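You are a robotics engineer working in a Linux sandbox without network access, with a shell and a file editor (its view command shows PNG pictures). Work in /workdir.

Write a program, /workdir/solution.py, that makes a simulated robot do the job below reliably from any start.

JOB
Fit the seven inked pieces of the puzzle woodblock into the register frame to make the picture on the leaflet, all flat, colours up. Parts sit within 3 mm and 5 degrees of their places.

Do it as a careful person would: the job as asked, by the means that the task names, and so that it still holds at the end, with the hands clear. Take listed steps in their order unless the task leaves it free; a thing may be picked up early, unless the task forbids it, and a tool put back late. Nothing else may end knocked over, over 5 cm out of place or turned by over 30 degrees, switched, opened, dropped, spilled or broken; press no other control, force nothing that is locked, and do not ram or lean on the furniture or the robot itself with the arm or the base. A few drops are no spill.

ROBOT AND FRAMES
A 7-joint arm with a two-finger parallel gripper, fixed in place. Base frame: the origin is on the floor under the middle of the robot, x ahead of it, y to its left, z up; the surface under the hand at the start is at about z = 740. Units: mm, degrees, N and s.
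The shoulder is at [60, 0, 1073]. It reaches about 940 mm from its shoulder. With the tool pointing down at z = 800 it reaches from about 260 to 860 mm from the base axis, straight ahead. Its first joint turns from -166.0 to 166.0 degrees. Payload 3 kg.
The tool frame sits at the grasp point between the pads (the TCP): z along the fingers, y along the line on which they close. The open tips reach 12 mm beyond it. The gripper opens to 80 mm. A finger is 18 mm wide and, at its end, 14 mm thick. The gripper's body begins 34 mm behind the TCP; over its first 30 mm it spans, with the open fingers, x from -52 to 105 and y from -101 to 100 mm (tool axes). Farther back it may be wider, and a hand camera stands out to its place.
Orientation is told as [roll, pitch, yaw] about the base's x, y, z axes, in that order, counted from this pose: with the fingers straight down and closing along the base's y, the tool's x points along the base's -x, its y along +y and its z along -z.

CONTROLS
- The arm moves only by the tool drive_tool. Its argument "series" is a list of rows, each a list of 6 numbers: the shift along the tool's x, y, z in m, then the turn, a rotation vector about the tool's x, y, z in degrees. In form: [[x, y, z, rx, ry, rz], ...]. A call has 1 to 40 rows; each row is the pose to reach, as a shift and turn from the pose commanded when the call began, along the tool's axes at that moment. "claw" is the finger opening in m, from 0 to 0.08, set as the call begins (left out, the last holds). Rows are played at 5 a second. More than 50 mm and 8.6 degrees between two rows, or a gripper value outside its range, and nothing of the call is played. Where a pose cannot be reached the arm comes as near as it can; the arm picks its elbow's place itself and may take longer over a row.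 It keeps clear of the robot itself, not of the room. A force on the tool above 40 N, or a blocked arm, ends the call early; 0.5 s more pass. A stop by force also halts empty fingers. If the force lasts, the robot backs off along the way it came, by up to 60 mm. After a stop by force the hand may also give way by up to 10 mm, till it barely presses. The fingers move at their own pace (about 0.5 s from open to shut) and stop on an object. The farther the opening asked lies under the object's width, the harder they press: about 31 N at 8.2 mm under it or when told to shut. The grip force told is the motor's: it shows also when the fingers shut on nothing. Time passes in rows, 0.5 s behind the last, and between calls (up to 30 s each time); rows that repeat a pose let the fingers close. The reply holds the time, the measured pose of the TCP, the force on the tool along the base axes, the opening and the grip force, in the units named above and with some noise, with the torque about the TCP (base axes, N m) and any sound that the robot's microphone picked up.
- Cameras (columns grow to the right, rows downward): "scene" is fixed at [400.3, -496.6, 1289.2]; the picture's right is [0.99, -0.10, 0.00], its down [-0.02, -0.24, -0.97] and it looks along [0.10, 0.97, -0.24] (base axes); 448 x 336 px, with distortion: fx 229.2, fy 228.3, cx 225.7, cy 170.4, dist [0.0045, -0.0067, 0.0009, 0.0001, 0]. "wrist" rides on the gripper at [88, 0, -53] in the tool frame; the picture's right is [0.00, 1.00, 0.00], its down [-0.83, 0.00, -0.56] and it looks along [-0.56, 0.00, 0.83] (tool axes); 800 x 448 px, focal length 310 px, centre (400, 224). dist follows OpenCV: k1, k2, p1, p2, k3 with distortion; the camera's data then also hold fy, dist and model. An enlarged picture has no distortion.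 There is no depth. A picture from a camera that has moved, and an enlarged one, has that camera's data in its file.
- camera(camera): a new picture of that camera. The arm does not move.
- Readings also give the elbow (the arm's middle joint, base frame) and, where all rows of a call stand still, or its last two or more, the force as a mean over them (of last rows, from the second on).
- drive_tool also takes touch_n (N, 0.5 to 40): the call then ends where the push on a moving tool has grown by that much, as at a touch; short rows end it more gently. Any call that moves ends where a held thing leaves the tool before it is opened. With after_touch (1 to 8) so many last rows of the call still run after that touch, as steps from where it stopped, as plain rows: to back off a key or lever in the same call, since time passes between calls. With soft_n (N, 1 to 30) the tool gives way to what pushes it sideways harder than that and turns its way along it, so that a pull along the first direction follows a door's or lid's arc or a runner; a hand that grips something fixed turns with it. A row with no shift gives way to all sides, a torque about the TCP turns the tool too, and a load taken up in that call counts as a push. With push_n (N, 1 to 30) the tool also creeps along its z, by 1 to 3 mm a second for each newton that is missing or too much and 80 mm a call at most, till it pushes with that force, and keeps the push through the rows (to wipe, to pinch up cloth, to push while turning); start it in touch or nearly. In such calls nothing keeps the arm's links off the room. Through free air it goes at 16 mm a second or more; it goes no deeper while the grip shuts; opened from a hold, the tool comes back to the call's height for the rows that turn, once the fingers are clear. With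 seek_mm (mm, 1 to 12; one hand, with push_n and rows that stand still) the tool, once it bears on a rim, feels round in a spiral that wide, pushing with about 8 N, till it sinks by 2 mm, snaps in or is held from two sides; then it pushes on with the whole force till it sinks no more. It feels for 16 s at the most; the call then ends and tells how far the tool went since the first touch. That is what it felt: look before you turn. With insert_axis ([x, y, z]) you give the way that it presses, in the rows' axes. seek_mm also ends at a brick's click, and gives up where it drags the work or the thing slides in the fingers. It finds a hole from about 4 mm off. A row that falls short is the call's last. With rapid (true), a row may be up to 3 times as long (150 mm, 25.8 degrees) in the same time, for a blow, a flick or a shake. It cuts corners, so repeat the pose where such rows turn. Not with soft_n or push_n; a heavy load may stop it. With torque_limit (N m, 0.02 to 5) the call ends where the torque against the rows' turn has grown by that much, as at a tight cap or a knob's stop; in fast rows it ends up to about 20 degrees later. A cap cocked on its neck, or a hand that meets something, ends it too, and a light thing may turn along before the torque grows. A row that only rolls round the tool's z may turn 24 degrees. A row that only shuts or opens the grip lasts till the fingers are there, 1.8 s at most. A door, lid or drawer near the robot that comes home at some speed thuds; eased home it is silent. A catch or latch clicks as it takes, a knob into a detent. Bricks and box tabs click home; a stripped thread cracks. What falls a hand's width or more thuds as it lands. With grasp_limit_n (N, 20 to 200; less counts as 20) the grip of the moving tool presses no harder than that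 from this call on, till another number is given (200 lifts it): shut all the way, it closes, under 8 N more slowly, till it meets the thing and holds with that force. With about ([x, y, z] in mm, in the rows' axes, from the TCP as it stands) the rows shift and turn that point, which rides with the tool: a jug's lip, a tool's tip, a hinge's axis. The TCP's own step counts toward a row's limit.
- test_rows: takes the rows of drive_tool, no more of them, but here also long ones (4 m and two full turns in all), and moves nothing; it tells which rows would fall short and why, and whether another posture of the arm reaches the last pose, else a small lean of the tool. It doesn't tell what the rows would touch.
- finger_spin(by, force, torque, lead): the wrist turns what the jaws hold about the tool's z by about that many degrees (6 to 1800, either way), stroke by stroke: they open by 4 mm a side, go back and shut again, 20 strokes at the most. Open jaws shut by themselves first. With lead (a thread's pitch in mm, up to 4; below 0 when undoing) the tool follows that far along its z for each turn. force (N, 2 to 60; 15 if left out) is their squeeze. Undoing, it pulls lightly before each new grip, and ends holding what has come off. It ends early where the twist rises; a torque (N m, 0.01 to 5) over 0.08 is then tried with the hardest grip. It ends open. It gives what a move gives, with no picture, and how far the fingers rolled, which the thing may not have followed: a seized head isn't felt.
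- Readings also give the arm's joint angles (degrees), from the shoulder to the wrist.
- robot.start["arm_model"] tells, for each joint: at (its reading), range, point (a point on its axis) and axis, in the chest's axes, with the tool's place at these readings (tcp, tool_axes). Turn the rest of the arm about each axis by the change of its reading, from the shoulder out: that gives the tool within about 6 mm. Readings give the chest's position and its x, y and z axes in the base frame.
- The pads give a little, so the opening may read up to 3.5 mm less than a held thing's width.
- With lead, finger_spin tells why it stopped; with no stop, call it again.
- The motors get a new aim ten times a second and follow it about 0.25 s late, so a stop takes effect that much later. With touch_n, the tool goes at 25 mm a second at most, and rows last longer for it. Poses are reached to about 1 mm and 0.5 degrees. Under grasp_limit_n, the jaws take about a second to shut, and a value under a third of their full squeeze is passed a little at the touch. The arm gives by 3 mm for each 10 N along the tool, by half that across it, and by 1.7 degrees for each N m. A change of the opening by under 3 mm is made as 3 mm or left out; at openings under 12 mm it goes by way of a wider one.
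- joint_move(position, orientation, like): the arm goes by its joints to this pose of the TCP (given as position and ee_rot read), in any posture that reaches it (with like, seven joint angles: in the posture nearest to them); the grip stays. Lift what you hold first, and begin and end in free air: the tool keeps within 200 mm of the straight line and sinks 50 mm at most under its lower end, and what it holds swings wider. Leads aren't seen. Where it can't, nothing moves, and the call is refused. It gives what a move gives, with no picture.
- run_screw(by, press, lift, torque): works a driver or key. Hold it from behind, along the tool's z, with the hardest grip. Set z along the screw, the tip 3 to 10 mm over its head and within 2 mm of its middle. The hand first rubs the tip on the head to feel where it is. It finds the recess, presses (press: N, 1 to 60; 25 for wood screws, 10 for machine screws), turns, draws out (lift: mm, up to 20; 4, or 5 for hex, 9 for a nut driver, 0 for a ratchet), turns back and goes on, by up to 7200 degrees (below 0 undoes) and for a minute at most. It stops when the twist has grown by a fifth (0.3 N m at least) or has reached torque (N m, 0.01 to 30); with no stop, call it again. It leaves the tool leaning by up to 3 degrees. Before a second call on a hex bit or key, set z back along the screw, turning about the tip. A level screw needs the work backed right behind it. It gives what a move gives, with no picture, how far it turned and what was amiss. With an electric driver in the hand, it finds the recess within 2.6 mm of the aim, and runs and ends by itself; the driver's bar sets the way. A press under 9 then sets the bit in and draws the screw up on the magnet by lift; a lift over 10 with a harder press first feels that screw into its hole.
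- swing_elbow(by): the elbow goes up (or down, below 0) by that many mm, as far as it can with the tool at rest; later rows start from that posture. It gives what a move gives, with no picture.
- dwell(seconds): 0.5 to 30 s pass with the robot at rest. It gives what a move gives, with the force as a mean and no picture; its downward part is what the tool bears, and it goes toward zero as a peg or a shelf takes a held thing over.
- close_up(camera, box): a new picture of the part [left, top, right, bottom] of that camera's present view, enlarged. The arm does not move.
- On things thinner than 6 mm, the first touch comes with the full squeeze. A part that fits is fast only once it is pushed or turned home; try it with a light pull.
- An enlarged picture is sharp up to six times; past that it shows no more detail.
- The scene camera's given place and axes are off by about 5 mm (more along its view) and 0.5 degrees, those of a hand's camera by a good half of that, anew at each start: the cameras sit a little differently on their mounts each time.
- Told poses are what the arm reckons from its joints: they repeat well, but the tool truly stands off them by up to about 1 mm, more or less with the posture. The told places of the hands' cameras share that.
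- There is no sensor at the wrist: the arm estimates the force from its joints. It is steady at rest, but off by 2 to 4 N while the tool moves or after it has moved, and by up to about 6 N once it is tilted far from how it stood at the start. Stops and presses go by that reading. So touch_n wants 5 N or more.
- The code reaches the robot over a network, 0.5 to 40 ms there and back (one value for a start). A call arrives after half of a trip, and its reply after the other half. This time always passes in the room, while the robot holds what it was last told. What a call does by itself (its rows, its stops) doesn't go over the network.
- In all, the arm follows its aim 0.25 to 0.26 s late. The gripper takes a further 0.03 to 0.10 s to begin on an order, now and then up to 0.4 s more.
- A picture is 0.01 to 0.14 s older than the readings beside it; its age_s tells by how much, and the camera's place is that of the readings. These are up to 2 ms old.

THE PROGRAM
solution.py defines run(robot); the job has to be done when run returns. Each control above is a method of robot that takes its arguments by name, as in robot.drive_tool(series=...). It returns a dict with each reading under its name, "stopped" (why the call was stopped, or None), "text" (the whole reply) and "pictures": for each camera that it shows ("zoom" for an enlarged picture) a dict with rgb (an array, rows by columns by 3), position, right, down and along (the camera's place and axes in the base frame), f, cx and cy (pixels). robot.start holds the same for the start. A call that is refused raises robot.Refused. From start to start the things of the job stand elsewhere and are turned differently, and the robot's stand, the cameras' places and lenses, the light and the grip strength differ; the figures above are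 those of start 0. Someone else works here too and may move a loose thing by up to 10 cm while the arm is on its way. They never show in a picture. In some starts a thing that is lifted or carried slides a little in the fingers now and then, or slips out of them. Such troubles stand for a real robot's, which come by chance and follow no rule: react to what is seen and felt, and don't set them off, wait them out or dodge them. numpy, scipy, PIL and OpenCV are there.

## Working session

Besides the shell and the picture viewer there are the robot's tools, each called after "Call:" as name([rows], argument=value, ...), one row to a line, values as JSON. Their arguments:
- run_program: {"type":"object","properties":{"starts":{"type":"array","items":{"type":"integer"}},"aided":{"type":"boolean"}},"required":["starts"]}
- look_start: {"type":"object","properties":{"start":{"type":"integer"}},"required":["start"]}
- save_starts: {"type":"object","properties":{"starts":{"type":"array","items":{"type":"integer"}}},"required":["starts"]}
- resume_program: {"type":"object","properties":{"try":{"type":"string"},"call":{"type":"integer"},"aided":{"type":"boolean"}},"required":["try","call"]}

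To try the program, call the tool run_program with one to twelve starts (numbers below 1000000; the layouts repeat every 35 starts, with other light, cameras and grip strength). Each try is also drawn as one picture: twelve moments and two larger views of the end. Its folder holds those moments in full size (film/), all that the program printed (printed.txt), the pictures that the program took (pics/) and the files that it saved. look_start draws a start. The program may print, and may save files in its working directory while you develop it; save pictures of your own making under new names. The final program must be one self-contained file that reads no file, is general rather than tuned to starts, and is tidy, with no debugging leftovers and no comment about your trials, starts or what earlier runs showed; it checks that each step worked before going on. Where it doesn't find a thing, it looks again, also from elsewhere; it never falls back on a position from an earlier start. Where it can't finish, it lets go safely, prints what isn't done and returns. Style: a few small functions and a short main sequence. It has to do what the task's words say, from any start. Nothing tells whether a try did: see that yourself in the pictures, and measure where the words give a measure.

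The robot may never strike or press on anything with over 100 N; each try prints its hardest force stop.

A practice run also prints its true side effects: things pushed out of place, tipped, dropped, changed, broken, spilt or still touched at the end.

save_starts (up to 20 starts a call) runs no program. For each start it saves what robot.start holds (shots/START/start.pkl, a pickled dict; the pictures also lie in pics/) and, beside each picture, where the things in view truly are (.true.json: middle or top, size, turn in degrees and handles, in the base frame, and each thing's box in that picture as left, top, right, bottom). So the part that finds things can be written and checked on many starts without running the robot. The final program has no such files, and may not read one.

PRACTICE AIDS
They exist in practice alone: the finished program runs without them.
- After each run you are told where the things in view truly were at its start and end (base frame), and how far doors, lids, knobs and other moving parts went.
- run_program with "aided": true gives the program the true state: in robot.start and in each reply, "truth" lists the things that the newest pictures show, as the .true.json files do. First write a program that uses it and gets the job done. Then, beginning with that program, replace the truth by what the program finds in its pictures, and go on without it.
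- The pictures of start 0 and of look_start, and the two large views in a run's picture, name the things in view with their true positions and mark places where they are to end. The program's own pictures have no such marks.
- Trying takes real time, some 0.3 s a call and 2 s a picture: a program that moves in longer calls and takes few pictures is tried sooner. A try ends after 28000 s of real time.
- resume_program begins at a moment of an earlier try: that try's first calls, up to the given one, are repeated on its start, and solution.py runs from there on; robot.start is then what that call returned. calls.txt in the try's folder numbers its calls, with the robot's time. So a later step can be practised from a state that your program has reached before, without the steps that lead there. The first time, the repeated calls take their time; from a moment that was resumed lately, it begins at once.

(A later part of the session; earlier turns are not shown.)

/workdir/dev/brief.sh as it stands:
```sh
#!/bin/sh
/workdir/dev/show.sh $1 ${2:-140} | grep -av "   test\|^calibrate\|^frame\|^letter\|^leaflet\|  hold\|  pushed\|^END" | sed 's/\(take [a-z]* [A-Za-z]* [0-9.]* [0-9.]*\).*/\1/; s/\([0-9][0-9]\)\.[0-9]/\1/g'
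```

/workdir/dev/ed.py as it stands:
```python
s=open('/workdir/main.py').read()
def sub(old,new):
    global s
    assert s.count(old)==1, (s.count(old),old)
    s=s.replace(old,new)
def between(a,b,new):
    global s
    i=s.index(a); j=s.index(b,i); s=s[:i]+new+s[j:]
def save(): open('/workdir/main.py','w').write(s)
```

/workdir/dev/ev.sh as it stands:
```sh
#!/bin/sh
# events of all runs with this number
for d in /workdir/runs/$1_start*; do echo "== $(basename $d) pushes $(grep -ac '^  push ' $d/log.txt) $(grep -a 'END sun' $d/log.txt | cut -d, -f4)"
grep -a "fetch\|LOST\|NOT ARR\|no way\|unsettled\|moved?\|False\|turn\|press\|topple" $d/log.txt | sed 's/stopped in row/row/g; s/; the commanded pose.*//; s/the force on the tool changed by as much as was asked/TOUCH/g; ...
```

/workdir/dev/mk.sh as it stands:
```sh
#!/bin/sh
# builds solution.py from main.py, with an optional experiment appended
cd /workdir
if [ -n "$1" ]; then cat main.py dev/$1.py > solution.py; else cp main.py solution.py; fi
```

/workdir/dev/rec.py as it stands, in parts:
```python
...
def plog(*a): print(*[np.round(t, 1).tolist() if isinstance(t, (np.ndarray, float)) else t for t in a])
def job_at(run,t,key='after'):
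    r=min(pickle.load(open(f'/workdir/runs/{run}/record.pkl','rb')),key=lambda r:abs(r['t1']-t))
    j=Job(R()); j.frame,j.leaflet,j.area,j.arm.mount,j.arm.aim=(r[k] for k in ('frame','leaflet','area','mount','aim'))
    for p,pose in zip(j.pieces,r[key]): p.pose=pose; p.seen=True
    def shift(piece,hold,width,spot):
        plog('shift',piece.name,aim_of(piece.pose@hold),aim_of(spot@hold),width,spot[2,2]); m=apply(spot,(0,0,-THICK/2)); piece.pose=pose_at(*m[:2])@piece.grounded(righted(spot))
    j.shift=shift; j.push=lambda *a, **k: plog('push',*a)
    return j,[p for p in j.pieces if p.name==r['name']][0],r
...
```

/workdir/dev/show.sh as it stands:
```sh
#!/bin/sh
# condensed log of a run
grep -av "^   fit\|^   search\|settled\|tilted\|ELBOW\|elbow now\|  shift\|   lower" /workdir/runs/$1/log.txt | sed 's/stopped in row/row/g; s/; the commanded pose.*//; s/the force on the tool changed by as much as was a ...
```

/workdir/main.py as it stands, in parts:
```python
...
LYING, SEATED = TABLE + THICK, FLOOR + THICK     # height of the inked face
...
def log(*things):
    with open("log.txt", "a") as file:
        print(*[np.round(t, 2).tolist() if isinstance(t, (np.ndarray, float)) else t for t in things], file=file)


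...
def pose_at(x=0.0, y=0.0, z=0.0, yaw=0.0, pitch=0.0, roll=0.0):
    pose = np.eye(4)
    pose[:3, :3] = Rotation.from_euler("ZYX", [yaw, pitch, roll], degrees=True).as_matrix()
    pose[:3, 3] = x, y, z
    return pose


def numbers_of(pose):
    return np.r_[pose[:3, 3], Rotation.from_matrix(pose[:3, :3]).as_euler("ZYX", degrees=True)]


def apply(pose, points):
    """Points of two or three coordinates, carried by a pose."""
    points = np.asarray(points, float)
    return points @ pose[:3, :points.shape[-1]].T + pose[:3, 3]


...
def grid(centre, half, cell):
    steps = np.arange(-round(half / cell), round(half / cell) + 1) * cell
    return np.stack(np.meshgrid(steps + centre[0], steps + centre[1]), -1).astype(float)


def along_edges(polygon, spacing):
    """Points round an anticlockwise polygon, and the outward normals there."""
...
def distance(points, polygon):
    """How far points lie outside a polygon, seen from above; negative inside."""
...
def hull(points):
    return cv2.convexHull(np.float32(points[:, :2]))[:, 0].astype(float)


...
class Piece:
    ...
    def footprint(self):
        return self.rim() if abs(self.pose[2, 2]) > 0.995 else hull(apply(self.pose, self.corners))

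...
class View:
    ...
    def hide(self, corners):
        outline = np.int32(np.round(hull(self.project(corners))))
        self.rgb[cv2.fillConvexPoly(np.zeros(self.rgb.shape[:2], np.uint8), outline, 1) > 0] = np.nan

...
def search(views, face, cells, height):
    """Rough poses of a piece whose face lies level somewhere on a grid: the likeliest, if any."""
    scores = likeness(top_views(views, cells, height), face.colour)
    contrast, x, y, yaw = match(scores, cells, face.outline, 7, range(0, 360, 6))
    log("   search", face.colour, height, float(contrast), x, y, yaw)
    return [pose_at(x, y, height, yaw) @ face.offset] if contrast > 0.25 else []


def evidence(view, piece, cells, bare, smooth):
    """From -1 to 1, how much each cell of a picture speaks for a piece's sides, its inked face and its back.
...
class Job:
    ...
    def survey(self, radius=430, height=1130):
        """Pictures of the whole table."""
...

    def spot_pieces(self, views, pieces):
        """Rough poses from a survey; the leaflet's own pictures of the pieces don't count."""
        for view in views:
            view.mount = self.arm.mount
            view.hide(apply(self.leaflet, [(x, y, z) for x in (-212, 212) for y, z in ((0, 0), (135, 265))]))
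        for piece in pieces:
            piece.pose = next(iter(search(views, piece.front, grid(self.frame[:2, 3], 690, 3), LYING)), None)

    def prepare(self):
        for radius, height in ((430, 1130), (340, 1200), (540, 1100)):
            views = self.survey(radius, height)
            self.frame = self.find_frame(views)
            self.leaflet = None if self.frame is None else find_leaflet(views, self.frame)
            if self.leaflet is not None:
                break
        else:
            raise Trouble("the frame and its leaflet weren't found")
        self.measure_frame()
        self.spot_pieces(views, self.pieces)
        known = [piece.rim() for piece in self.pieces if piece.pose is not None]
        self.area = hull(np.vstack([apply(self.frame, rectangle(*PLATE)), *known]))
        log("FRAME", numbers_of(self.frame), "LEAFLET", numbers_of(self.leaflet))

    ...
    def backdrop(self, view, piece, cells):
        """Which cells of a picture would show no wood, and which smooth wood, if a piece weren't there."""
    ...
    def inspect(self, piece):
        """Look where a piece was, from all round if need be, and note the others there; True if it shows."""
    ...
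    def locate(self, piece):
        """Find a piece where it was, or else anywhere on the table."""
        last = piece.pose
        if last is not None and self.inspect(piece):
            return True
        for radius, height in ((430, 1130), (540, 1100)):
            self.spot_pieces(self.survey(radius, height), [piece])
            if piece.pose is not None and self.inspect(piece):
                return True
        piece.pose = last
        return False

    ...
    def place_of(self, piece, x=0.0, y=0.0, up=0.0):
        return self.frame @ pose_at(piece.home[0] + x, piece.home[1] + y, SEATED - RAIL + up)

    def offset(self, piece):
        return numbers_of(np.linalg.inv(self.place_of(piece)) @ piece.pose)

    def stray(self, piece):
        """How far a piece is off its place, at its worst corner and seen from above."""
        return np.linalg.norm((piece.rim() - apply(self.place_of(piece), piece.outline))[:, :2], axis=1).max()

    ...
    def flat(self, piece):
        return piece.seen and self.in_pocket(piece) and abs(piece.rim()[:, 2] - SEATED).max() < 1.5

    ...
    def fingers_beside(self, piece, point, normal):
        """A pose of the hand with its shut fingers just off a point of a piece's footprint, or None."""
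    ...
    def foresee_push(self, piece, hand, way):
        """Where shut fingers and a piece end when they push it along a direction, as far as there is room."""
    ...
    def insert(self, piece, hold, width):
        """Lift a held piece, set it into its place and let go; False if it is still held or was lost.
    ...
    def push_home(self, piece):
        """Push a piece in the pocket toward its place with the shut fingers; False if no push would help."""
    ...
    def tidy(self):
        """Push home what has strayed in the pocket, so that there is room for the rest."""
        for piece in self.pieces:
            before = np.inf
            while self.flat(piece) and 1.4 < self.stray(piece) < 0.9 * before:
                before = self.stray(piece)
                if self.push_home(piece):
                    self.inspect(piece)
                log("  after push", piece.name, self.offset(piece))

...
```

```bash
cd /workdir && cat > /tmp/b.py <<'E'
import sys; sys.path.insert(0,'/workdir/dev')
from rec import *
j,p,r=job_at('029_start10',659); F=np.linalg.inv(j.frame); print(np.round(j.offset(p),1))
for point,normal in zip(*along_edges(hull(p.footprint()),12)):
    s=j.fingers_beside(p,point,normal)
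    if s is None: continue
    for sl in (0,45,-45):
        e,a=j.foresee_push(p,s,apply(pose_at(yaw=sl),-normal)[:2])
        plog(apply(F,point)[:2],sl,numbers_of(F@s)[[0,1,3,4]],(F@e)[:2,3]-(F@s)[:2,3],numbers_of(np.linalg.inv(j.place_of(p))@a)[[0,1,3]])
E
python3 /tmp/b.py
```

```text
[-18.9   5.    0.   -5.6  -0.   -0. ]
[63.6, -7.1] 0 [82.5, -8.9, 86.3, 0.0] [-4.0, 0.4] [-19.0, 5.2, -5.3]
[63.6, -7.1] 45 [82.5, -8.9, 86.3, 0.0] [0.0, 0.0] [-18.9, 5.0, -5.6]
[63.6, -7.1] -45 [82.5, -8.9, 86.3, 0.0] [-5.1, 6.2] [-20.0, 7.8, -1.6]
[64.5, 2.6] 0 [83.4, 0.8, 86.2, 0.0] [-4.0, 0.4] [-19.0, 5.3, -5.2]
[64.5, 2.6] 45 [83.4, 0.8, 86.2, 0.0] [-6.2, -5.1] [-20.1, 8.0, -1.3]
[64.5, 2.6] -45 [83.4, 0.8, 86.2, 0.0] [-7.6, 9.3] [-21.2, 11.4, 3.5]
[65.5, 12.3] 0 [84.4, 10.4, 86.2, 0.0] [-4.0, 0.4] [-18.9, 5.2, -5.4]
[65.5, 12.3] 45 [84.4, 10.4, 86.2, 0.0] [-6.2, -5.1] [-19.6, 7.8, -1.7]
[65.5, 12.3] -45 [84.4, 10.4, 86.2, 0.0] [-7.6, 9.3] [-20.2, 11.5, 3.2]
[65.3, 17.7] 0 [78.4, 31.5, 86.2, 0.0] [-5.5, -5.8] [-18.9, 4.9, -5.8]
[65.3, 17.7] 45 [78.4, 31.5, 86.2, 0.0] [0.1, -4.0] [-18.9, 5.0, -5.6]
[65.3, 17.7] -45 [78.4, 31.5, 86.2, 0.0] [-48.0, -1.1] [-18.9, 5.0, -5.6]
[59.2, 17.3] 0 [56.5, 31.0, 86.8, 0.0] [0.8, -3.9] [-18.9, 5.0, -5.7]
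[59.2, 17.3] 45 [56.5, 31.0, 86.8, 0.0] [6.6, -4.5] [-18.9, 4.9, -5.7]
[59.2, 17.3] -45 [56.5, 31.0, 86.8, 0.0] [-8.9, -13.3] [-28.8, 10.1, -29.1]
[48.4, 15.2] 0 [45.7, 28.9, 87.8, 0.0] [0.8, -3.9] [-18.9, 5.0, -5.6]
[48.4, 15.2] 45 [45.7, 28.9, 87.8, 0.0] [6.6, -4.5] [-16.4, 7.2, -10.9]
[48.4, 15.2] -45 [45.7, 28.9, 87.8, 0.0] [-4.5, -6.6] [-18.9, 4.9, -5.8]
[37.5, 13.1] 0 [34.8, 26.8, 88.7, 0.0] [0.8, -3.9] [-18.9, 5.0, -5.6]
[37.5, 13.1] 45 [34.8, 26.8, 88.7, 0.0] [6.6, -4.5] [-18.7, 5.0, -5.7]
[37.5, 13.1] -45 [34.8, 26.8, 88.7, 0.0] [-6.7, -10.0] [-17.9, 4.5, -6.0]
[26.6, 10.9] 0 [24.0, 24.7, 89.7, 0.0] [1.5, -7.9] [-19.0, 4.5, -6.0]
[26.6, 10.9] 45 [24.0, 24.7, 89.7, 0.0] [6.6, -4.5] [-18.9, 5.0, -5.6]
[26.6, 10.9] -45 [24.0, 24.7, 89.7, 0.0] [-4.5, -6.6] [-18.9, 5.0, -5.6]
[15.8, 8.8] 0 [13.1, 22.6, 90.7, 0.0] [0.8, -3.9] [-18.9, 5.0, -5.6]
[15.8, 8.8] 45 [13.1, 22.6, 90.7, 0.0] [6.6, -4.5] [-18.9, 5.0, -5.6]
[15.8, 8.8] -45 [13.1, 22.6, 90.7, 0.0] [-2.2, -3.3] [-18.9, 5.0, -5.6]
[5.6, 6.1] 0 [0.9, 19.3, 91.6, 0.0] [0.0, 0.0] [-18.9, 5.0, -5.6]
[5.6, 6.1] 45 [0.9, 19.3, 91.6, 0.0] [7.2, -3.4] [-19.1, 4.5, -5.8]
[5.6, 6.1] -45 [0.9, 19.3, 91.6, 0.0] [-1.7, -3.6] [-19.0, 4.9, -5.6]
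[-1.8, 2.7] 0 [-12.0, 18.8, 92.3, 0.0] [2.1, -3.4] [-18.9, 5.0, -5.6]
[-1.8, 2.7] 45 [-12.0, 18.8, 92.3, 0.0] [11.7, -2.6] [-18.9, 5.0, -5.6]
[-1.8, 2.7] -45 [-12.0, 18.8, 92.3, 0.0] [-3.5, -15.6] [-9.4, 5.3, -5.2]
[-6.9, -0.5] 0 [-17.1, 15.5, 92.8, 0.0] [8.6, -13.5] [-1.7, 5.1, -5.5]
[-6.9, -0.5] 45 [-17.1, 15.5, 92.8, 0.0] [7.8, -1.7] [-18.9, 5.0, -5.6]
[-6.9, -0.5] -45 [-17.1, 15.5, 92.8, 0.0] [-2.6, -11.7] [-14.0, 5.4, -5.0]
[-11.4, -5.9] 0 [-28.4, 2.5, 93.3, 0.0] [0.0, 0.0] [-18.9, 5.0, -5.6]
[-11.4, -5.9] 45 [-28.4, 2.5, 93.3, 0.0] [45.5, 15.3] [-5.2, 4.7, -6.1]
[-11.4, -5.9] -45 [-28.4, 2.5, 93.3, 0.0] [0.0, 0.0] [-18.9, 5.0, -5.6]
```

Call:
resume_program(try="029_start10", call=385)

```text
start 10: the program ran to its end; ended at 1711 s after 645 calls; force stops 0; side effects: none; picture: runs/030_start10/film.png
truly, at the start (base frame, mm): sea piece middle [522.0, 222.0, 752.0], turned 162.0 degrees; sail piece middle [817.0, 183.0, 752.0], turned 153.0 degrees; sun piece middle [648.0, 261.0, 752.0], turned -64.0 degrees; sky piece middle [477.0, 737.0, 752.0], turned 146.0 degrees
truly, at the end (base frame, mm): sea piece middle [464.0, 414.0, 761.0], turned -47.0 degrees; hull piece middle [459.0, 445.0, 761.0], turned -47.0 degrees; sail piece middle [492.0, 478.0, 761.0], turned -47.0 degrees; headland piece middle [521.0, 405.0, 761.0], turned -47.0 degrees; sun piece middle [539.0, 424.0, 761.0], turned -46.0 degrees; sky piece middle [538.0, 432.0, 761.0], turned -47.0 degrees; cloud piece middle [472.0, 492.0, 761.0], turned -47.0 degrees
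All seven pieces are in place.
```

Call:
resume_program(try="029_start5", call=304)

```text
start 5: the program ran to its end; ended at 1126 s after 359 calls; force stops 0; side effects: none; picture: runs/031_start5/film.png
truly, at the start (base frame, mm): sea piece middle [294.0, -413.0, 752.0], turned -27.0 degrees; hull piece middle [494.0, -477.0, 752.0], turned 111.0 degrees; sail piece middle [433.0, -780.0, 752.0], turned -153.0 degrees; headland piece middle [467.0, -369.0, 752.0], turned 41.0 degrees; sun piece middle [175.0, -640.0, 752.0], turned -55.0 degrees; sky piece middle [577.0, -562.0, 752.0], turned -158.0 degrees; cloud piece middle [605.0, -367.0, 752.0], turned -162.0 degrees
truly, at the end (base frame, mm): sea piece middle [344.0, -589.0, 761.0], turned -141.0 degrees; hull piece middle [375.0, -587.0, 761.0], turned -142.0 degrees; sail piece middle [406.0, -624.0, 761.0], turned -141.0 degrees; headland piece middle [331.0, -645.0, 761.0], turned -141.0 degrees; sun piece middle [349.0, -665.0, 761.0], turned -140.0 degrees; sky piece middle [356.0, -664.0, 761.0], turned -141.0 degrees; cloud piece middle [421.0, -602.0, 761.0], turned -141.0 degrees
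All seven pieces are in place.
```

Call:
resume_program(try="029_start12", call=235)

```text
start 12: the program ran to its end; ended at 974 s after 358 calls; force stops 0; side effects: none; picture: runs/032_start12/film.png
truly, at the start (base frame, mm): sea piece middle [452.0, -321.0, 752.0], turned -141.0 degrees; hull piece middle [783.0, -65.0, 752.0], turned -95.0 degrees; sail piece middle [637.0, -315.0, 752.0], turned -13.0 degrees; headland piece middle [788.0, 138.0, 752.0], turned -104.0 degrees; sun piece middle [759.0, -282.0, 752.0], turned -15.0 degrees; sky piece middle [483.0, 141.0, 752.0], turned -148.0 degrees; cloud piece middle [460.0, 302.0, 752.0], turned -26.0 degrees
truly, at the end (base frame, mm): sea piece middle [578.0, -93.0, 761.0], turned -96.0 degrees; hull piece middle [550.0, -316.0, 752.0], turned -46.0 degrees; sail piece middle [646.0, -72.0, 761.0], turned -96.0 degrees; headland piece middle [608.0, -140.0, 761.0], turned -96.0 degrees; sun piece middle [635.0, -142.0, 761.0], turned -95.0 degrees; sky piece middle [640.0, -135.0, 761.0], turned -96.0 degrees; cloud piece middle [641.0, -47.0, 761.0], turned -97.0 degrees
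Not in place: hull
```

```bash
cd /workdir && dev/brief.sh 032_start12 120 | head -12; grep -a "search\|body" runs/032_start12/log.txt | head -12;  dev/brief.sh 031_start5 120 | head -30; dev/brief.sh 030_start10 120 | head -70
```

```text
FRAME [618 -97 761 -96 0 0] LEAFLET [847 -90 740 -97 0 0]
SETBACK hull
SETBACK hull
LOCATED sea [446 -321 763 -140 0 0]  t 546
  take sea True 34 34
   slid 0.6
LOCATED sea [574 -96 771 -96 0 0]  t 594
LOCATED headland [782 133 763 -103 0 0]  t 600
  take headland True 27 28
   slid 0.3
LOCATED headland [604 -145 772 -97 0 0]  t 652
  push headland 102 0.5
   search (39, 36, 20) 763.1 0.26 972.87 -643.16 216
   search (31, 15, -35) 763.1 0.57 444.87 -322.16 222
   search (40, -18, 13) 763.1 0.73 780.87 133.84 258
   search (78, 1, 8) 763.1 0.8 636.87 -322.16 348
   search (57, 29, 3) 763.1 0.77 489.87 133.84 210
   search (65, 1, 55) 763.1 0.74 756.87 -280.16 0
   search (38, 22, -25) 763.1 0.66 450.87 313.84 336
   search (39, 36, 20) 763.1 0.26 972.87 -643.16 222
   search (39, 36, 20) 763.1 0.25 969.87 -637.16 216
   search (39, 36, 20) 763.1 0.26 972.87 -643.16 216
   search (39, 36, 20) 763.1 0.25 969.87 -637.16 216
   search (39, 36, 20) 763.1 0.1 571.27 -189.36 174
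FRAME [369 -622 761 -141 0 0] LEAFLET [511 -820 740 -141 0 0]
LOCATED hull [377 -586 772 -141 0 0]  t 569
LOCATED headland [359 -641 772 -164 0 0]  t 581
  rake headland [412 -605 776 -61 0 0] [379 -640 776 -61 0 0] [343 -652 772 138 0 0]
  NA [379 -640 776 -61 0 0] [12 11 -0.1 0.1 0 0.4] row 15: TOUCH
LOCATED headland [339 -654 771 -168 0 0]  t 621
  rake headland [345 -685 775 -67 0 0] [299 -671 775 -67 0 0] [350 -646 771 157 0 0]
  NA [299 -671 775 -67 0 0] [35 -11 1.8 0.2 -0.3 0.2] row 6: TOUCH
LOCATED headland [339 -654 772 -169 0 0]  t 660
  rake headland [304 -701 776 -69 0 0] [326 -659 776 -69 0 0] [356 -645 772 129 0 0]
LOCATED headland [359 -644 772 135 0 0]  t 702
  take headland True 27 28
   slid 0.1
LOCATED headland [326 -648 772 -141 0 0]  t 746
  push hull 162 1.5
  after push hull [0.3 -1.1 0 0.9 0 0]
  after push hull [0.3 -1.1 0 0.9 0 0]
  push headland 42 2.1
  after push headland [-1.0 0.4 0.1 0.3 0 0]
LOCATED sail [427 -774 763 -152 0 0]  t 798
  fetch sail up 1.0 -> 1.0 [418 -753 761 107 15 0] -> [486 -492 761 107 14 0] 51
  take sail True 50 51
LOCATED sail [495 -513 763 -152 0 0]  t 831
  take sail True 69 71
   slid 2.2
   slid 0.2
LOCATED sail [398 -620 772 -141 0 0]  t 886
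  after push hull [-0.2 -1.1 0 0.8 0 0]
  push sail 6 1.1
  after push sail [0.9 -1.0 0 -0.7 0 0]
FRAME [494 441 761 -46 0 0] LEAFLET [668 502 740 -49 0 0]
LOCATED hull [463 450 772 -65 0 0]  t 723
  push hull 102 11
  after push hull [-0.3 -0.9 0.1 -1.3 0 0]
  after push hull [-0.3 -0.9 0.1 -1.3 0 0]
  push headland 108 9.5
  NA [534 419 776 61 0 0] [4.1 5.4 0.9 0.1 -0.5 0] row 11: TOUCH
  after push headland [-16 5.1 0.2 -4.5 0 0]
  push headland 96 9.2
  NA [537 416 776 49 0 0] [6.1 7.6 -0.1 0.2 0.2 -0.2] row 8: TOUCH
  after push headland [-15 5.0 -0.1 -4.6 0 0]
  rake hull [482 478 776 49 0 0] [448 490 776 49 0 0] [458 447 772 -51 0 0]
LOCATED hull [458 447 772 -49 0 0]  t 827
  push hull 162 1.2
  after push hull [0.9 -0.4 0.2 -2.4 0 0]
  push headland 108 8.9
  NA [534 419 776 61 0 0] [3.7 5.2 0 -0.2 0.1 0.1] row 10: TOUCH
  after push headland [-13 4.6 0.1 -4.0 0 0]
  push headland 96 7.7
  NA [537 416 776 49 0 0] [5.1 6.4 0.2 0.2 -0.1 -0.1] row 8: TOUCH
  after push headland [-13 4.7 -0.1 -4.1 0 0]
  rake hull [471 486 776 50 0 0] [466 471 776 50 0 0] [458 447 772 -50 0 0]
LOCATED hull [459 445 772 -48 0 0]  t 928
  after push hull [0.5 -0.7 0 -1.4 0 0]
  push headland 108 8.1
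  NA [534 419 776 61 0 0] [2.7 5.5 -0.5 -0.3 0 -0.1] row 11: TOUCH
  after push headland [-11 4.2 0.1 -3.8 0 0]
  push headland 96 6.3
  NA [537 416 776 49 0 0] [4.9 5.1 0.6 0.4 0 0.1] row 7: TOUCH
  after push headland [-10 4.4 0.1 -3.7 0 0]
  rake hull [459 498 776 50 0 0] [456 482 776 50 0 0] [458 447 772 -50 0 0]
LOCATED hull [459 445 772 -50 0 0]  t 1007
  push hull 96 0.1
  after push hull [0.1 -0.8 0.2 -1.2 0 0]
  after push hull [0.1 -0.8 0.2 -1.2 0 0]
  push headland 108 7.2
  NA [534 419 776 61 0 0] [2.8 4.7 0 0 0 0.2] row 10: TOUCH
  after push headland [-9.2 3.6 0.1 -3.2 0 0]
  push headland 96 5.4
  NA [537 416 776 49 0 0] [3.2 4.5 0.1 0 0.3 -0.1] row 8: TOUCH
  after push headland [-8.1 3.1 0.2 -3.0 0 0]
  push headland 96 4.2
  NA [537 416 776 49 0 0] [3.1 2.9 -0.3 0.1 -0.2 0.2] row 9: TOUCH
  after push headland [-6.4 2.1 0.1 -2.3 0 0]
  push headland 96 3.0
  after push headland [-4.4 0.2 0 0 0 0]
  push headland 96 1.3
  after push headland [-3.9 0.1 0.1 0 0 0]
  push headland 96 0.7
  after push headland [-2.4 -0.4 0.2 0 0 0]
  after push headland [-2.4 -0.4 0.2 0 0 0]
  rake hull [434 486 776 50 0 0] [481 492 776 50 0 0] [480 452 772 -129 0 0]
  NA [481 492 776 50 0 0] [-18 3.9 -0.1 0.1 -0.3 0.1] row 13: TOUCH
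LOCATED hull [464 453 772 -75 0 0]  t 1204
  push hull 102 18
  after push hull [-0.3 -1.1 -0.1 0.3 0 0]
  after push hull [-0.3 -1.1 -0.1 0.3 0 0]
  push headland 102 0.5
  after push headland [-0.1 -1.1 -0.1 0.3 0 0]
LOCATED sail [817 191 763 153 0 0]  t 1259
  take sail True 70 71
   slid 0.5
LOCATED sail [486 474 772 -46 0 0]  t 1310
  after push hull [-0.4 -1.1 0 0.7 0 0]
  after push headland [-0.1 -1.2 -0.2 0.2 0 0]
  push sail 156 3.5
  after push sail [0.4 -2.2 -0.1 0 0 0]
  after push sail [0.4 -2.2 -0.1 0 0 0]
LOCATED sky [472 725 763 145 0 0]  t 1338
  fetch sky up 1.0 -> 1.0 [455 718 764 -34 0 12] -> [408 635 763 -34 0 12] 22
```

```bash
cd /workdir && cat > /tmp/e.py <<'E'
exec(open('/workdir/dev/ed.py').read())
between("    def spot_pieces(self, views, pieces):","    def prepare(self):",'''    def sightings(self, views, piece):
        """Rough poses from a survey: where the piece's ink shows, then where there is wood that doesn't belong.

        The leaflet's own pictures of the pieces don't count.
        """
        for view in views:
            view.mount = self.arm.mount
            view.hide(apply(self.leaflet, [(x, y, z) for x in (-212, 212) for y, z in ((0, 0), (135, 265))]))
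        cells = grid(self.frame[:2, 3], 690, 3)
        yield from search(views, piece.front, cells, LYING)
        if self.area is not None:
            layers = [evidence(view, piece, cells, *self.backdrop(view, piece, cells)) for view in views]
            votes = gaussian_filter(np.maximum(np.max(layers, -1) - 0.3, 0).mean(0), 3)
            votes[distance(cells, self.area) > 100] = 0
            for _ in range(2):
                spot = cells[np.unravel_index(votes.argmax(), votes.shape)]
                log("  wood at", spot, float(votes.max()))
                votes[np.linalg.norm(cells - spot, axis=-1) < 120] = 0
                yield pose_at(*spot, LYING)

''')
sub("""        self.spot_pieces(views, self.pieces)
""","""        for piece in self.pieces:
            piece.pose = next(self.sightings(views, piece), None)
""")
sub("""            self.spot_pieces(self.survey(radius, height), [piece])
            if piece.pose is not None and self.inspect(piece):
                return True
""","""            for pose in self.sightings(self.survey(radius, height), piece):
                piece.pose = pose
                if self.inspect(piece):
                    return True
""")
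sub("""        for piece in self.pieces:
            before = np.inf
            while self.flat(piece) and 1.4 < self.stray(piece) < 0.9 * before:
                before = self.stray(piece)
                if self.push_home(piece):
                    self.inspect(piece)
                log(""","""        for allowed, piece in product((1.4, 3), self.pieces):
            before = np.inf
            while self.flat(piece) and allowed < self.stray(piece) < 0.9 * before:
                before = self.stray(piece)
                if self.push_home(piece):
                    self.inspect(piece)
                    log(""")
save()
E
python3 /tmp/e.py; dev/mk.sh
```

```text
(no output)
```

Call:
resume_program(try="029_start12", call=235)

```text
start 12: the program ran to its end; ended at 1242 s after 457 calls; force stops 0; side effects: none; picture: runs/033_start12/film.png
truly, at the start (base frame, mm): sea piece middle [452.0, -321.0, 752.0], turned -141.0 degrees; hull piece middle [783.0, -65.0, 752.0], turned -95.0 degrees; sail piece middle [637.0, -315.0, 752.0], turned -13.0 degrees; headland piece middle [788.0, 138.0, 752.0], turned -104.0 degrees; sun piece middle [759.0, -282.0, 752.0], turned -15.0 degrees; sky piece middle [483.0, 141.0, 752.0], turned -148.0 degrees; cloud piece middle [460.0, 302.0, 752.0], turned -26.0 degrees
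truly, at the end (base frame, mm): sea piece middle [578.0, -92.0, 761.0], turned -96.0 degrees; hull piece middle [599.0, -68.0, 761.0], turned -97.0 degrees; sail piece middle [646.0, -73.0, 761.0], turned -96.0 degrees; headland piece middle [608.0, -141.0, 761.0], turned -97.0 degrees; sun piece middle [635.0, -143.0, 761.0], turned -96.0 degrees; sky piece middle [639.0, -136.0, 761.0], turned -96.0 degrees; cloud piece middle [641.0, -48.0, 761.0], turned -97.0 degrees
All seven pieces are in place.
```

```bash
cd /workdir && dev/brief.sh 033_start12 130 | head -32; cp main.py dev/main_v33.py
```

```text
FRAME [618 -97 761 -96 0 0] LEAFLET [847 -90 740 -97 0 0]
  wood at [1023 -526] 0.3
  wood at [549 -316] 0.3
   body hull 0.8 [557 -308 751]
LOCATED hull [557 -308 751 -46 0.1 -89]  t 551
  topple hull [532 -332 768 133 0 0] [505 -358 784 133 0 0]
   body hull 0.8 [549 -316 751]
LOCATED hull [549 -316 751 -45 0 -89]  t 609
  fetch hull up 0 -> 0 [541 -324 754 134 0 0] -> [534 -418 754 134 0 0] 23
  take hull True 23 23
   body hull 0.8 [541 -411 751]
LOCATED hull [541 -411 751 -45 0.2 -89]  t 676
  fetch hull up 0 -> 0 [519 -406 761 134 42 -0.1] -> [525 -427 801 44 -48 0] 23
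  take hull True 22 23
LOCATED hull [503 -450 739 45 0 -180]  t 747
  fetch hull up -1.0 -> -0.2 [507 -454 761 135 -25 0] -> [521 -423 764 -134 50 0] 69
  take hull True 68 69
LOCATED hull [525 -419 762 135 0 0]  t 787
  take hull True 22 23
   slid 0.2
LOCATED hull [600 -68 772 -96 0 0]  t 840
LOCATED sea [446 -321 762 -140 0 0]  t 847
  take sea True 34 34
   slid 0.2
LOCATED sea [575 -96 772 -96 0 0]  t 895
LOCATED headland [782 133 763 -103 0 0]  t 900
  take headland True 27 28
   slid 0.3
LOCATED headland [604 -145 772 -99 0 0]  t 948
  push hull 162 1.0
  after push hull [0 0.3 0.2 2.2 0 0]
  push headland 102 0.6
```

Call:
run_program(starts=[70,71,72,73,74,75,76,77,78,79,80,81])

```text
start 70: the program ran to its end; ended at 595 s after 377 calls; force stops 0; side effects: none; picture: runs/034_start70/film.png
truly, at the start (base frame, mm): sea piece middle [519.0, 252.0, 752.0], turned 51.0 degrees; hull piece middle [151.0, 408.0, 752.0], turned -141.0 degrees; sail piece middle [631.0, 380.0, 752.0], turned 50.0 degrees; headland piece middle [141.0, 625.0, 752.0], turned 144.0 degrees; sun piece middle [789.0, 328.0, 752.0], turned -119.0 degrees; sky piece middle [149.0, 786.0, 752.0], turned 144.0 degrees; cloud piece middle [277.0, 690.0, 752.0], turned 74.0 degrees
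truly, at the end (base frame, mm): sea piece middle [445.0, 464.0, 761.0], turned -39.0 degrees; hull piece middle [435.0, 494.0, 761.0], turned -40.0 degrees; sail piece middle [465.0, 531.0, 761.0], turned -40.0 degrees; headland piece middle [501.0, 463.0, 761.0], turned -39.0 degrees; sun piece middle [517.0, 484.0, 761.0], turned -38.0 degrees; sky piece middle [514.0, 491.0, 761.0], turned -40.0 degrees; cloud piece middle [441.0, 542.0, 761.0], turned -40.0 degrees
All seven pieces are in place.

start 71: the program ran to its end; ended at 946 s after 600 calls; force stops 0; side effects: none; picture: runs/034_start71/film.png
truly, at the start (base frame, mm): sea piece middle [600.0, 150.0, 752.0], turned -6.0 degrees; hull piece middle [391.0, 665.0, 752.0], turned -89.0 degrees; sail piece middle [813.0, 190.0, 752.0], turned -145.0 degrees; headland piece middle [285.0, 723.0, 752.0], turned -37.0 degrees; sun piece middle [805.0, 287.0, 752.0], turned -97.0 degrees; sky piece middle [502.0, 728.0, 752.0], turned 105.0 degrees; cloud piece middle [414.0, 438.0, 752.0], turned -83.0 degrees
truly, at the end (base frame, mm): sea piece middle [580.0, 395.0, 761.0], turned -51.0 degrees; hull piece middle [576.0, 426.0, 761.0], turned -51.0 degrees; sail piece middle [613.0, 457.0, 761.0], turned -51.0 degrees; headland piece middle [635.0, 383.0, 761.0], turned -51.0 degrees; sun piece middle [654.0, 401.0, 761.0], turned -51.0 degrees; sky piece middle [653.0, 408.0, 761.0], turned -51.0 degrees; cloud piece middle [592.0, 472.0, 761.0], turned -52.0 degrees
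All seven pieces are in place.

start 72: the program ran to its end; ended at 546 s after 347 calls; force stops 0; side effects: none; picture: runs/034_start72/film.png
truly, at the start (base frame, mm): sea piece middle [720.0, -43.0, 752.0], turned -6.0 degrees; hull piece middle [422.0, 218.0, 752.0], turned -17.0 degrees; sail piece middle [387.0, 103.0, 752.0], turned -26.0 degrees; headland piece middle [478.0, 553.0, 752.0], turned -121.0 degrees; sun piece middle [828.0, -151.0, 752.0], turned 44.0 degrees; sky piece middle [611.0, 414.0, 752.0], turned 35.0 degrees; cloud piece middle [677.0, 644.0, 752.0], turned 85.0 degrees
truly, at the end (base frame, mm): sea piece middle [554.0, 213.0, 761.0], turned -85.0 degrees; hull piece middle [569.0, 242.0, 761.0], turned -85.0 degrees; sail piece middle [616.0, 247.0, 761.0], turned -85.0 degrees; headland piece middle [593.0, 173.0, 761.0], turned -85.0 degrees; sun piece middle [620.0, 175.0, 761.0], turned -85.0 degrees; sky piece middle [622.0, 182.0, 761.0], turned -85.0 degrees; cloud piece middle [606.0, 270.0, 761.0], turned -85.0 degrees
All seven pieces are in place.

start 73: the program ran to its end; ended at 524 s after 334 calls; force stops 0; side effects: none; picture: runs/034_start73/film.png
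truly, at the start (base frame, mm): sea piece middle [661.0, -418.0, 752.0], turned 99.0 degrees; hull piece middle [754.0, 126.0, 752.0], turned 70.0 degrees; sail piece middle [411.0, -203.0, 752.0], turned -81.0 degrees; headland piece middle [581.0, 81.0, 752.0], turned 108.0 degrees; sun piece middle [507.0, -378.0, 752.0], turned -173.0 degrees; sky piece middle [738.0, -21.0, 752.0], turned 48.0 degrees; cloud piece middle [719.0, 239.0, 752.0], turned 141.0 degrees
truly, at the end (base frame, mm): sea piece middle [538.0, -109.0, 761.0], turned -96.0 degrees; hull piece middle [559.0, -85.0, 761.0], turned -96.0 degrees; sail piece middle [606.0, -88.0, 761.0], turned -96.0 degrees; headland piece middle [570.0, -158.0, 761.0], turned -96.0 degrees; sun piece middle [596.0, -158.0, 761.0], turned -98.0 degrees; sky piece middle [601.0, -152.0, 761.0], turned -96.0 degrees; cloud piece middle [602.0, -63.0, 761.0], turned -96.0 degrees
All seven pieces are in place.

start 74: the program ran to its end; ended at 575 s after 365 calls; force stops 0; side effects: none; picture: runs/034_start74/film.png
truly, at the start (base frame, mm): sea piece middle [697.0, 152.0, 752.0], turned 29.0 degrees; hull piece middle [328.0, 405.0, 752.0], turned 17.0 degrees; sail piece middle [644.0, 537.0, 752.0], turned -146.0 degrees; headland piece middle [252.0, 694.0, 752.0], turned 26.0 degrees; sun piece middle [420.0, 337.0, 752.0], turned 59.0 degrees; sky piece middle [487.0, 674.0, 752.0], turned 97.0 degrees; cloud piece middle [314.0, 596.0, 752.0], turned 97.0 degrees
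truly, at the end (base frame, mm): sea piece middle [501.0, 388.0, 761.0], turned -51.0 degrees; hull piece middle [497.0, 419.0, 761.0], turned -50.0 degrees; sail piece middle [533.0, 450.0, 761.0], turned -50.0 degrees; headland piece middle [557.0, 375.0, 761.0], turned -51.0 degrees; sun piece middle [575.0, 394.0, 761.0], turned -50.0 degrees; sky piece middle [575.0, 402.0, 761.0], turned -50.0 degrees; cloud piece middle [513.0, 465.0, 761.0], turned -51.0 degrees
All seven pieces are in place.

start 75: the program ran to its end; ended at 500 s after 312 calls; force stops 0; side effects: none; picture: runs/034_start75/film.png
truly, at the start (base frame, mm): sea piece middle [294.0, -413.0, 752.0], turned -27.0 degrees; hull piece middle [494.0, -477.0, 752.0], turned 111.0 degrees; sail piece middle [433.0, -780.0, 752.0], turned -153.0 degrees; headland piece middle [467.0, -369.0, 752.0], turned 41.0 degrees; sun piece middle [175.0, -640.0, 752.0], turned -55.0 degrees; sky piece middle [577.0, -562.0, 752.0], turned -158.0 degrees; cloud piece middle [605.0, -367.0, 752.0], turned -162.0 degrees
truly, at the end (base frame, mm): sea piece middle [343.0, -590.0, 761.0], turned -141.0 degrees; hull piece middle [375.0, -587.0, 761.0], turned -141.0 degrees; sail piece middle [406.0, -623.0, 761.0], turned -141.0 degrees; headland piece middle [331.0, -646.0, 761.0], turned -141.0 degrees; sun piece middle [349.0, -666.0, 761.0], turned -140.0 degrees; sky piece middle [357.0, -665.0, 761.0], turned -141.0 degrees; cloud piece middle [420.0, -602.0, 761.0], turned -141.0 degrees
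All seven pieces are in place.

start 76: the program ran to its end; ended at 484 s after 308 calls; force stops 0; side effects: none; picture: runs/034_start76/film.png
truly, at the start (base frame, mm): sea piece middle [407.0, -171.0, 752.0], turned 158.0 degrees; hull piece middle [448.0, 54.0, 752.0], turned -115.0 degrees; sail piece middle [773.0, -257.0, 752.0], turned -165.0 degrees; sun piece middle [673.0, -187.0, 752.0], turned 45.0 degrees; sky piece middle [738.0, 37.0, 752.0], turned 94.0 degrees
truly, at the end (base frame, mm): sea piece middle [544.0, 102.0, 761.0], turned -91.0 degrees; hull piece middle [562.0, 129.0, 761.0], turned -91.0 degrees; sail piece middle [609.0, 130.0, 761.0], turned -90.0 degrees; headland piece middle [579.0, 58.0, 761.0], turned -90.0 degrees; sun piece middle [605.0, 59.0, 761.0], turned -91.0 degrees; sky piece middle [609.0, 65.0, 761.0], turned -90.0 degrees; cloud piece middle [604.0, 154.0, 761.0], turned -91.0 degrees
All seven pieces are in place.

start 77: the program ran to its end; ended at 530 s after 346 calls; force stops 0; side effects: none; picture: runs/034_start77/film.png
truly, at the start (base frame, mm): sea piece middle [427.0, -370.0, 752.0], turned -22.0 degrees; hull piece middle [419.0, -12.0, 752.0], turned -62.0 degrees; sail piece middle [779.0, -393.0, 752.0], turned -172.0 degrees; headland piece middle [759.0, 72.0, 752.0], turned -162.0 degrees; sun piece middle [750.0, -22.0, 752.0], turned -71.0 degrees; sky piece middle [490.0, 308.0, 752.0], turned 117.0 degrees; cloud piece middle [647.0, 200.0, 752.0], turned 32.0 degrees
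truly, at the end (base frame, mm): sea piece middle [566.0, -72.0, 761.0], turned -91.0 degrees; hull piece middle [584.0, -46.0, 761.0], turned -91.0 degrees; sail piece middle [632.0, -45.0, 761.0], turned -91.0 degrees; headland piece middle [600.0, -117.0, 761.0], turned -90.0 degrees; sun piece middle [628.0, -117.0, 761.0], turned -93.0 degrees; sky piece middle [632.0, -110.0, 761.0], turned -91.0 degrees; cloud piece middle [625.0, -21.0, 761.0], turned -92.0 degrees
All seven pieces are in place.

start 78: the program ran to its end; ended at 548 s after 349 calls; force stops 0; side effects: none; picture: runs/034_start78/film.png
truly, at the start (base frame, mm): sea piece middle [649.0, -298.0, 752.0], turned 93.0 degrees; hull piece middle [765.0, -2.0, 752.0], turned 75.0 degrees; sail piece middle [744.0, -213.0, 752.0], turned 48.0 degrees; headland piece middle [415.0, 36.0, 752.0], turned -29.0 degrees; sun piece middle [548.0, -151.0, 752.0], turned 43.0 degrees; sky piece middle [579.0, 277.0, 752.0], turned 98.0 degrees; cloud piece middle [703.0, 304.0, 752.0], turned -67.0 degrees
truly, at the end (base frame, mm): sea piece middle [559.0, 45.0, 761.0], turned -85.0 degrees; hull piece middle [574.0, 73.0, 761.0], turned -85.0 degrees; sail piece middle [622.0, 78.0, 761.0], turned -84.0 degrees; headland piece middle [598.0, 4.0, 761.0], turned -84.0 degrees; sun piece middle [625.0, 8.0, 761.0], turned -84.0 degrees; sky piece middle [628.0, 15.0, 761.0], turned -85.0 degrees; cloud piece middle [612.0, 102.0, 761.0], turned -85.0 degrees
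All seven pieces are in place.

start 79: the program ran to its end; ended at 543 s after 351 calls; force stops 0; side effects: none; picture: runs/034_start79/film.png
truly, at the start (base frame, mm): sea piece middle [414.0, -281.0, 752.0], turned -113.0 degrees; hull piece middle [539.0, 155.0, 752.0], turned -1.0 degrees; sail piece middle [792.0, -100.0, 752.0], turned -57.0 degrees; headland piece middle [474.0, 13.0, 752.0], turned 135.0 degrees; sun piece middle [763.0, -289.0, 752.0], turned 115.0 degrees; sky piece middle [620.0, 300.0, 752.0], turned -85.0 degrees; cloud piece middle [750.0, 113.0, 752.0], turned -95.0 degrees
truly, at the end (base frame, mm): sea piece middle [587.0, -103.0, 761.0], turned -90.0 degrees; hull piece middle [605.0, -77.0, 761.0], turned -91.0 degrees; sail piece middle [652.0, -76.0, 761.0], turned -90.0 degrees; headland piece middle [622.0, -148.0, 761.0], turned -90.0 degrees; sun piece middle [648.0, -147.0, 761.0], turned -89.0 degrees; sky piece middle [652.0, -140.0, 761.0], turned -90.0 degrees; cloud piece middle [645.0, -52.0, 761.0], turned -90.0 degrees
All seven pieces are in place.

start 80: the program ran to its end; ended at 567 s after 362 calls; force stops 0; side effects: none; picture: runs/034_start80/film.png
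truly, at the start (base frame, mm): sea piece middle [522.0, 222.0, 752.0], turned 162.0 degrees; hull piece middle [313.0, 384.0, 752.0], turned -7.0 degrees; sail piece middle [817.0, 183.0, 752.0], turned 153.0 degrees; headland piece middle [279.0, 506.0, 752.0], turned -65.0 degrees; sun piece middle [648.0, 261.0, 752.0], turned -64.0 degrees; sky piece middle [477.0, 737.0, 752.0], turned 146.0 degrees; cloud piece middle [253.0, 644.0, 752.0], turned -163.0 degrees
truly, at the end (base frame, mm): sea piece middle [464.0, 413.0, 761.0], turned -47.0 degrees; hull piece middle [460.0, 445.0, 761.0], turned -46.0 degrees; sail piece middle [494.0, 479.0, 761.0], turned -47.0 degrees; headland piece middle [522.0, 406.0, 761.0], turned -46.0 degrees; sun piece middle [540.0, 425.0, 761.0], turned -45.0 degrees; sky piece middle [538.0, 433.0, 761.0], turned -47.0 degrees; cloud piece middle [471.0, 491.0, 761.0], turned -47.0 degrees
All seven pieces are in place.

start 81: the program ran to its end; ended at 530 s after 327 calls; force stops 0; side effects: none; picture: runs/034_start81/film.png
truly, at the start (base frame, mm): sea piece middle [577.0, 164.0, 752.0], turned -27.0 degrees; hull piece middle [333.0, 696.0, 752.0], turned -143.0 degrees; sail piece middle [653.0, 553.0, 752.0], turned -88.0 degrees; headland piece middle [360.0, 525.0, 752.0], turned 166.0 degrees; sun piece middle [665.0, 235.0, 752.0], turned 72.0 degrees; sky piece middle [427.0, 652.0, 752.0], turned 31.0 degrees; cloud piece middle [232.0, 569.0, 752.0], turned -106.0 degrees
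truly, at the end (base frame, mm): sea piece middle [521.0, 417.0, 761.0], turned -45.0 degrees; hull piece middle [515.0, 448.0, 761.0], turned -45.0 degrees; sail piece middle [549.0, 483.0, 761.0], turned -46.0 degrees; headland piece middle [577.0, 410.0, 761.0], turned -45.0 degrees; sun piece middle [596.0, 429.0, 761.0], turned -44.0 degrees; sky piece middle [594.0, 438.0, 761.0], turned -45.0 degrees; cloud piece middle [525.0, 495.0, 761.0], turned -45.0 degrees
All seven pieces are in place.
```

```bash
cd /workdir; sed -i 's/turn\\|press\\|topple/press\\|topple\\|rake\\|SETB\\|slid [1-9]/' dev/ev.sh; dev/ev.sh 034 100 | sed 's/\(\.[0-9]\)[0-9]*/\1/g; s/,//g'
```

```text
== 034_start70 pushes 4  1.0
  moved? 0.0
  fetch sun up 1.0 -> 1.0 [788.1 328.2 761.4 171.1 15.0 -0.0] -> [751.7 311.8 761.1 17
  NA [247.3 688.7 797.2 133.5 -0.0 0.0] [-0.5 -0.3 0.5 0.3 -0.0 0.1] row 4: SL
  LOST cloud [246.8 688.4 797.8] 522.2
== 034_start71 pushes 2  0.2
  NA [577.7 426.8 807.1 129.0 0.0 0.0] [-153.2 195.4 -0.5 -31.2 -0.2 0.0] row 5: SLI
  LOST hull [424.5 622.3 806.6] 68.8
  fetch hull up 0.0 -> 0.0 [367.0 651.9 759.6 -25.3 0.0 0.0] -> [366.2 644.8 758.8 1
  NA [366.2 644.8 807.1 19.6 -4.6 -0.0] [1.6 -0.2 0.3 -2.5 0.1 0.0] row 11: SLIP
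  LOST hull [367.9 644.6 807.4] 137.5
  fetch hull up -1.0 -> -1.0 [310.8 638.0 761.0 88.8 -0.0 0.0] -> [309.9 598.1 761.1 88.
  fetch hull up -1.0 -> -0.2 [302.3 597.3 761.0 -0.9 -24.9 0.0] -> [315.9 597.1 764.
  fetch hull up 0.0 -> 0.8 [304.3 597.8 758.6 -0.7 -14.9 -0.0] -> [314.3 597.7 767.4
  NA [600.6 365.9 807.3 -50.9 0.0 0.0] [15.3 -100.8 0.4 20.1 -0.2 -0.2] row 9: SLI
  LOST sea [616.0 265.1 807.8] 329.1
  NA [600.6 365.9 807.1 -50.9 0.0 0.0] [4.2 -28.4 -0.2 6.5 -0.3 -0.3] row 9: SLIP
  LOST sea [604.9 337.5 806.9] 361.8
  fetch sea up 0.8 -> 1.0 [515.0 336.5 771.8 96.0 0.0 -21.5] -> [485.1 322.5 766.7 9
  NA [630.2 380.3 809.2 135.0 0.0 0.0] [-256.5 275.5 -0.6 10.9 -0.1 0.1] row 8: SL
  LOST headland [373.7 655.9 808.6] 512.4
  NA [620.2 450.7 809.2 129.0 0.0 0.0] [149.4 -213.8 -1.9 -75.3 -0.2 -0.3] row 6: 
  LOST sail [769.7 236.9 807.3] 636.3
   slid 2.0
   slid 5.8
  fetch sky up 1.0 -> 1.0 [510.3 697.4 761.3 -75.2 25.0 0.0] -> [461.4 615.9 761.1 -75
  fetch sun up 1.0 -> 1.0 [805.7 287.2 761.5 192.9 15.0 -0.0] -> [768.3 272.9 761.1 192
== 034_start72 pushes 3  -0.6
  NA [472.9 558.3 798.6 65.1 -0.0 -0.0] [0.9 -0.0 0.7 -0.0 -0.0 0.3] row 4: SLIP
  LOST headland [473.9 558.3 799.4] 174.2
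  fetch cloud up 1.0 -> 1.0 [638.7 646.4 761.1 184.9 46.0 -0.0] -> [548.8 552.5 761.1
== 034_start73 pushes 3  -1.8
  NA [532.9 -143.7 807.1 -95.8 0.0 0.0] [60.6 -117.4 0.3 94.7 -0.2 -0.2] row 15: SLI
  LOST sea [593.6 -261.2 807.4] 149.5
== 034_start74 pushes 4  0.4
  NA [521.4 359.4 807.1 -50.4 0.0 0.0] [71.7 -67.1 0.0 27.3 -0.2 0.1] row 12: SLIP
  LOST sea [593.3 292.4 807.2] 136.5
  moved? 0.0
== 034_start75 pushes 2  0.7
  fetch sail up 1.0 -> 1.0 [418.5 -753.8 761.3 107.5 15.0 -0.0] -> [486.7 -492.6 761.1
== 034_start76 pushes 1  0.1
  NA [541.5 68.0 807.1 89.2 0.0 0.0] [-149.6 -209.6 -0.4 -103.0 0.0 -0.1] row 4: SLI
  LOST sea [391.9 -141.6 806.7] 116.3
== 034_start77 pushes 4  -1.7
   slid 1.8
  fetch sail up 1.0 -> 1.0 [772.1 -393.1 761.6 7.6 -15.0 -0.0] -> [714.8 -362.4 761.1 7
== 034_start78 pushes 2  0.7
  fetch hull up 1.0 -> 1.0 [761.9 0.2 761.0 -4.9 0.0 -0.0] -> [724.4 14.0 761.1 -4.9
  NA [592.4 6.0 809.1 -78.8 0.0 0.0] [-89.4 12.4 -1.1 27.7 0.0 -0.1] row 8: SLIP
  LOST headland [503.0 18.4 808.0] 203.0
  fetch headland up 1.0 -> 1.0 [477.9 55.0 761.3 -55.4 0.0 0.0] -> [438.1 52.0 761.1 -5
== 034_start79 pushes 6  0.7
== 034_start80 pushes 2  1.7
  moved? 0.0
  fetch sail up 1.0 -> 1.0 [831.9 303.8 761.5 68.9 -25.0 -0.0] -> [771.1 280.7 761.1 
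  fetch sky up 1.0 -> 1.0 [456.4 718.9 764.0 -34.2 0.0 12.0] -> [409.3 636.3 763.8 -3
  NA [540.1 425.2 810.3 -39.9 0.0 0.0] [91.7 -137.9 -1.5 -14.1 -0.3 -0.1] row 4: SLI
  LOST sun [631.9 287.3 808.8] 447.3
== 034_start81 pushes 3  1.1
  fetch sail up 1.0 -> 1.0 [651.8 546.1 761.4 -87.9 15.0 0.0] -> [450.0 356.7 761.1 2
```

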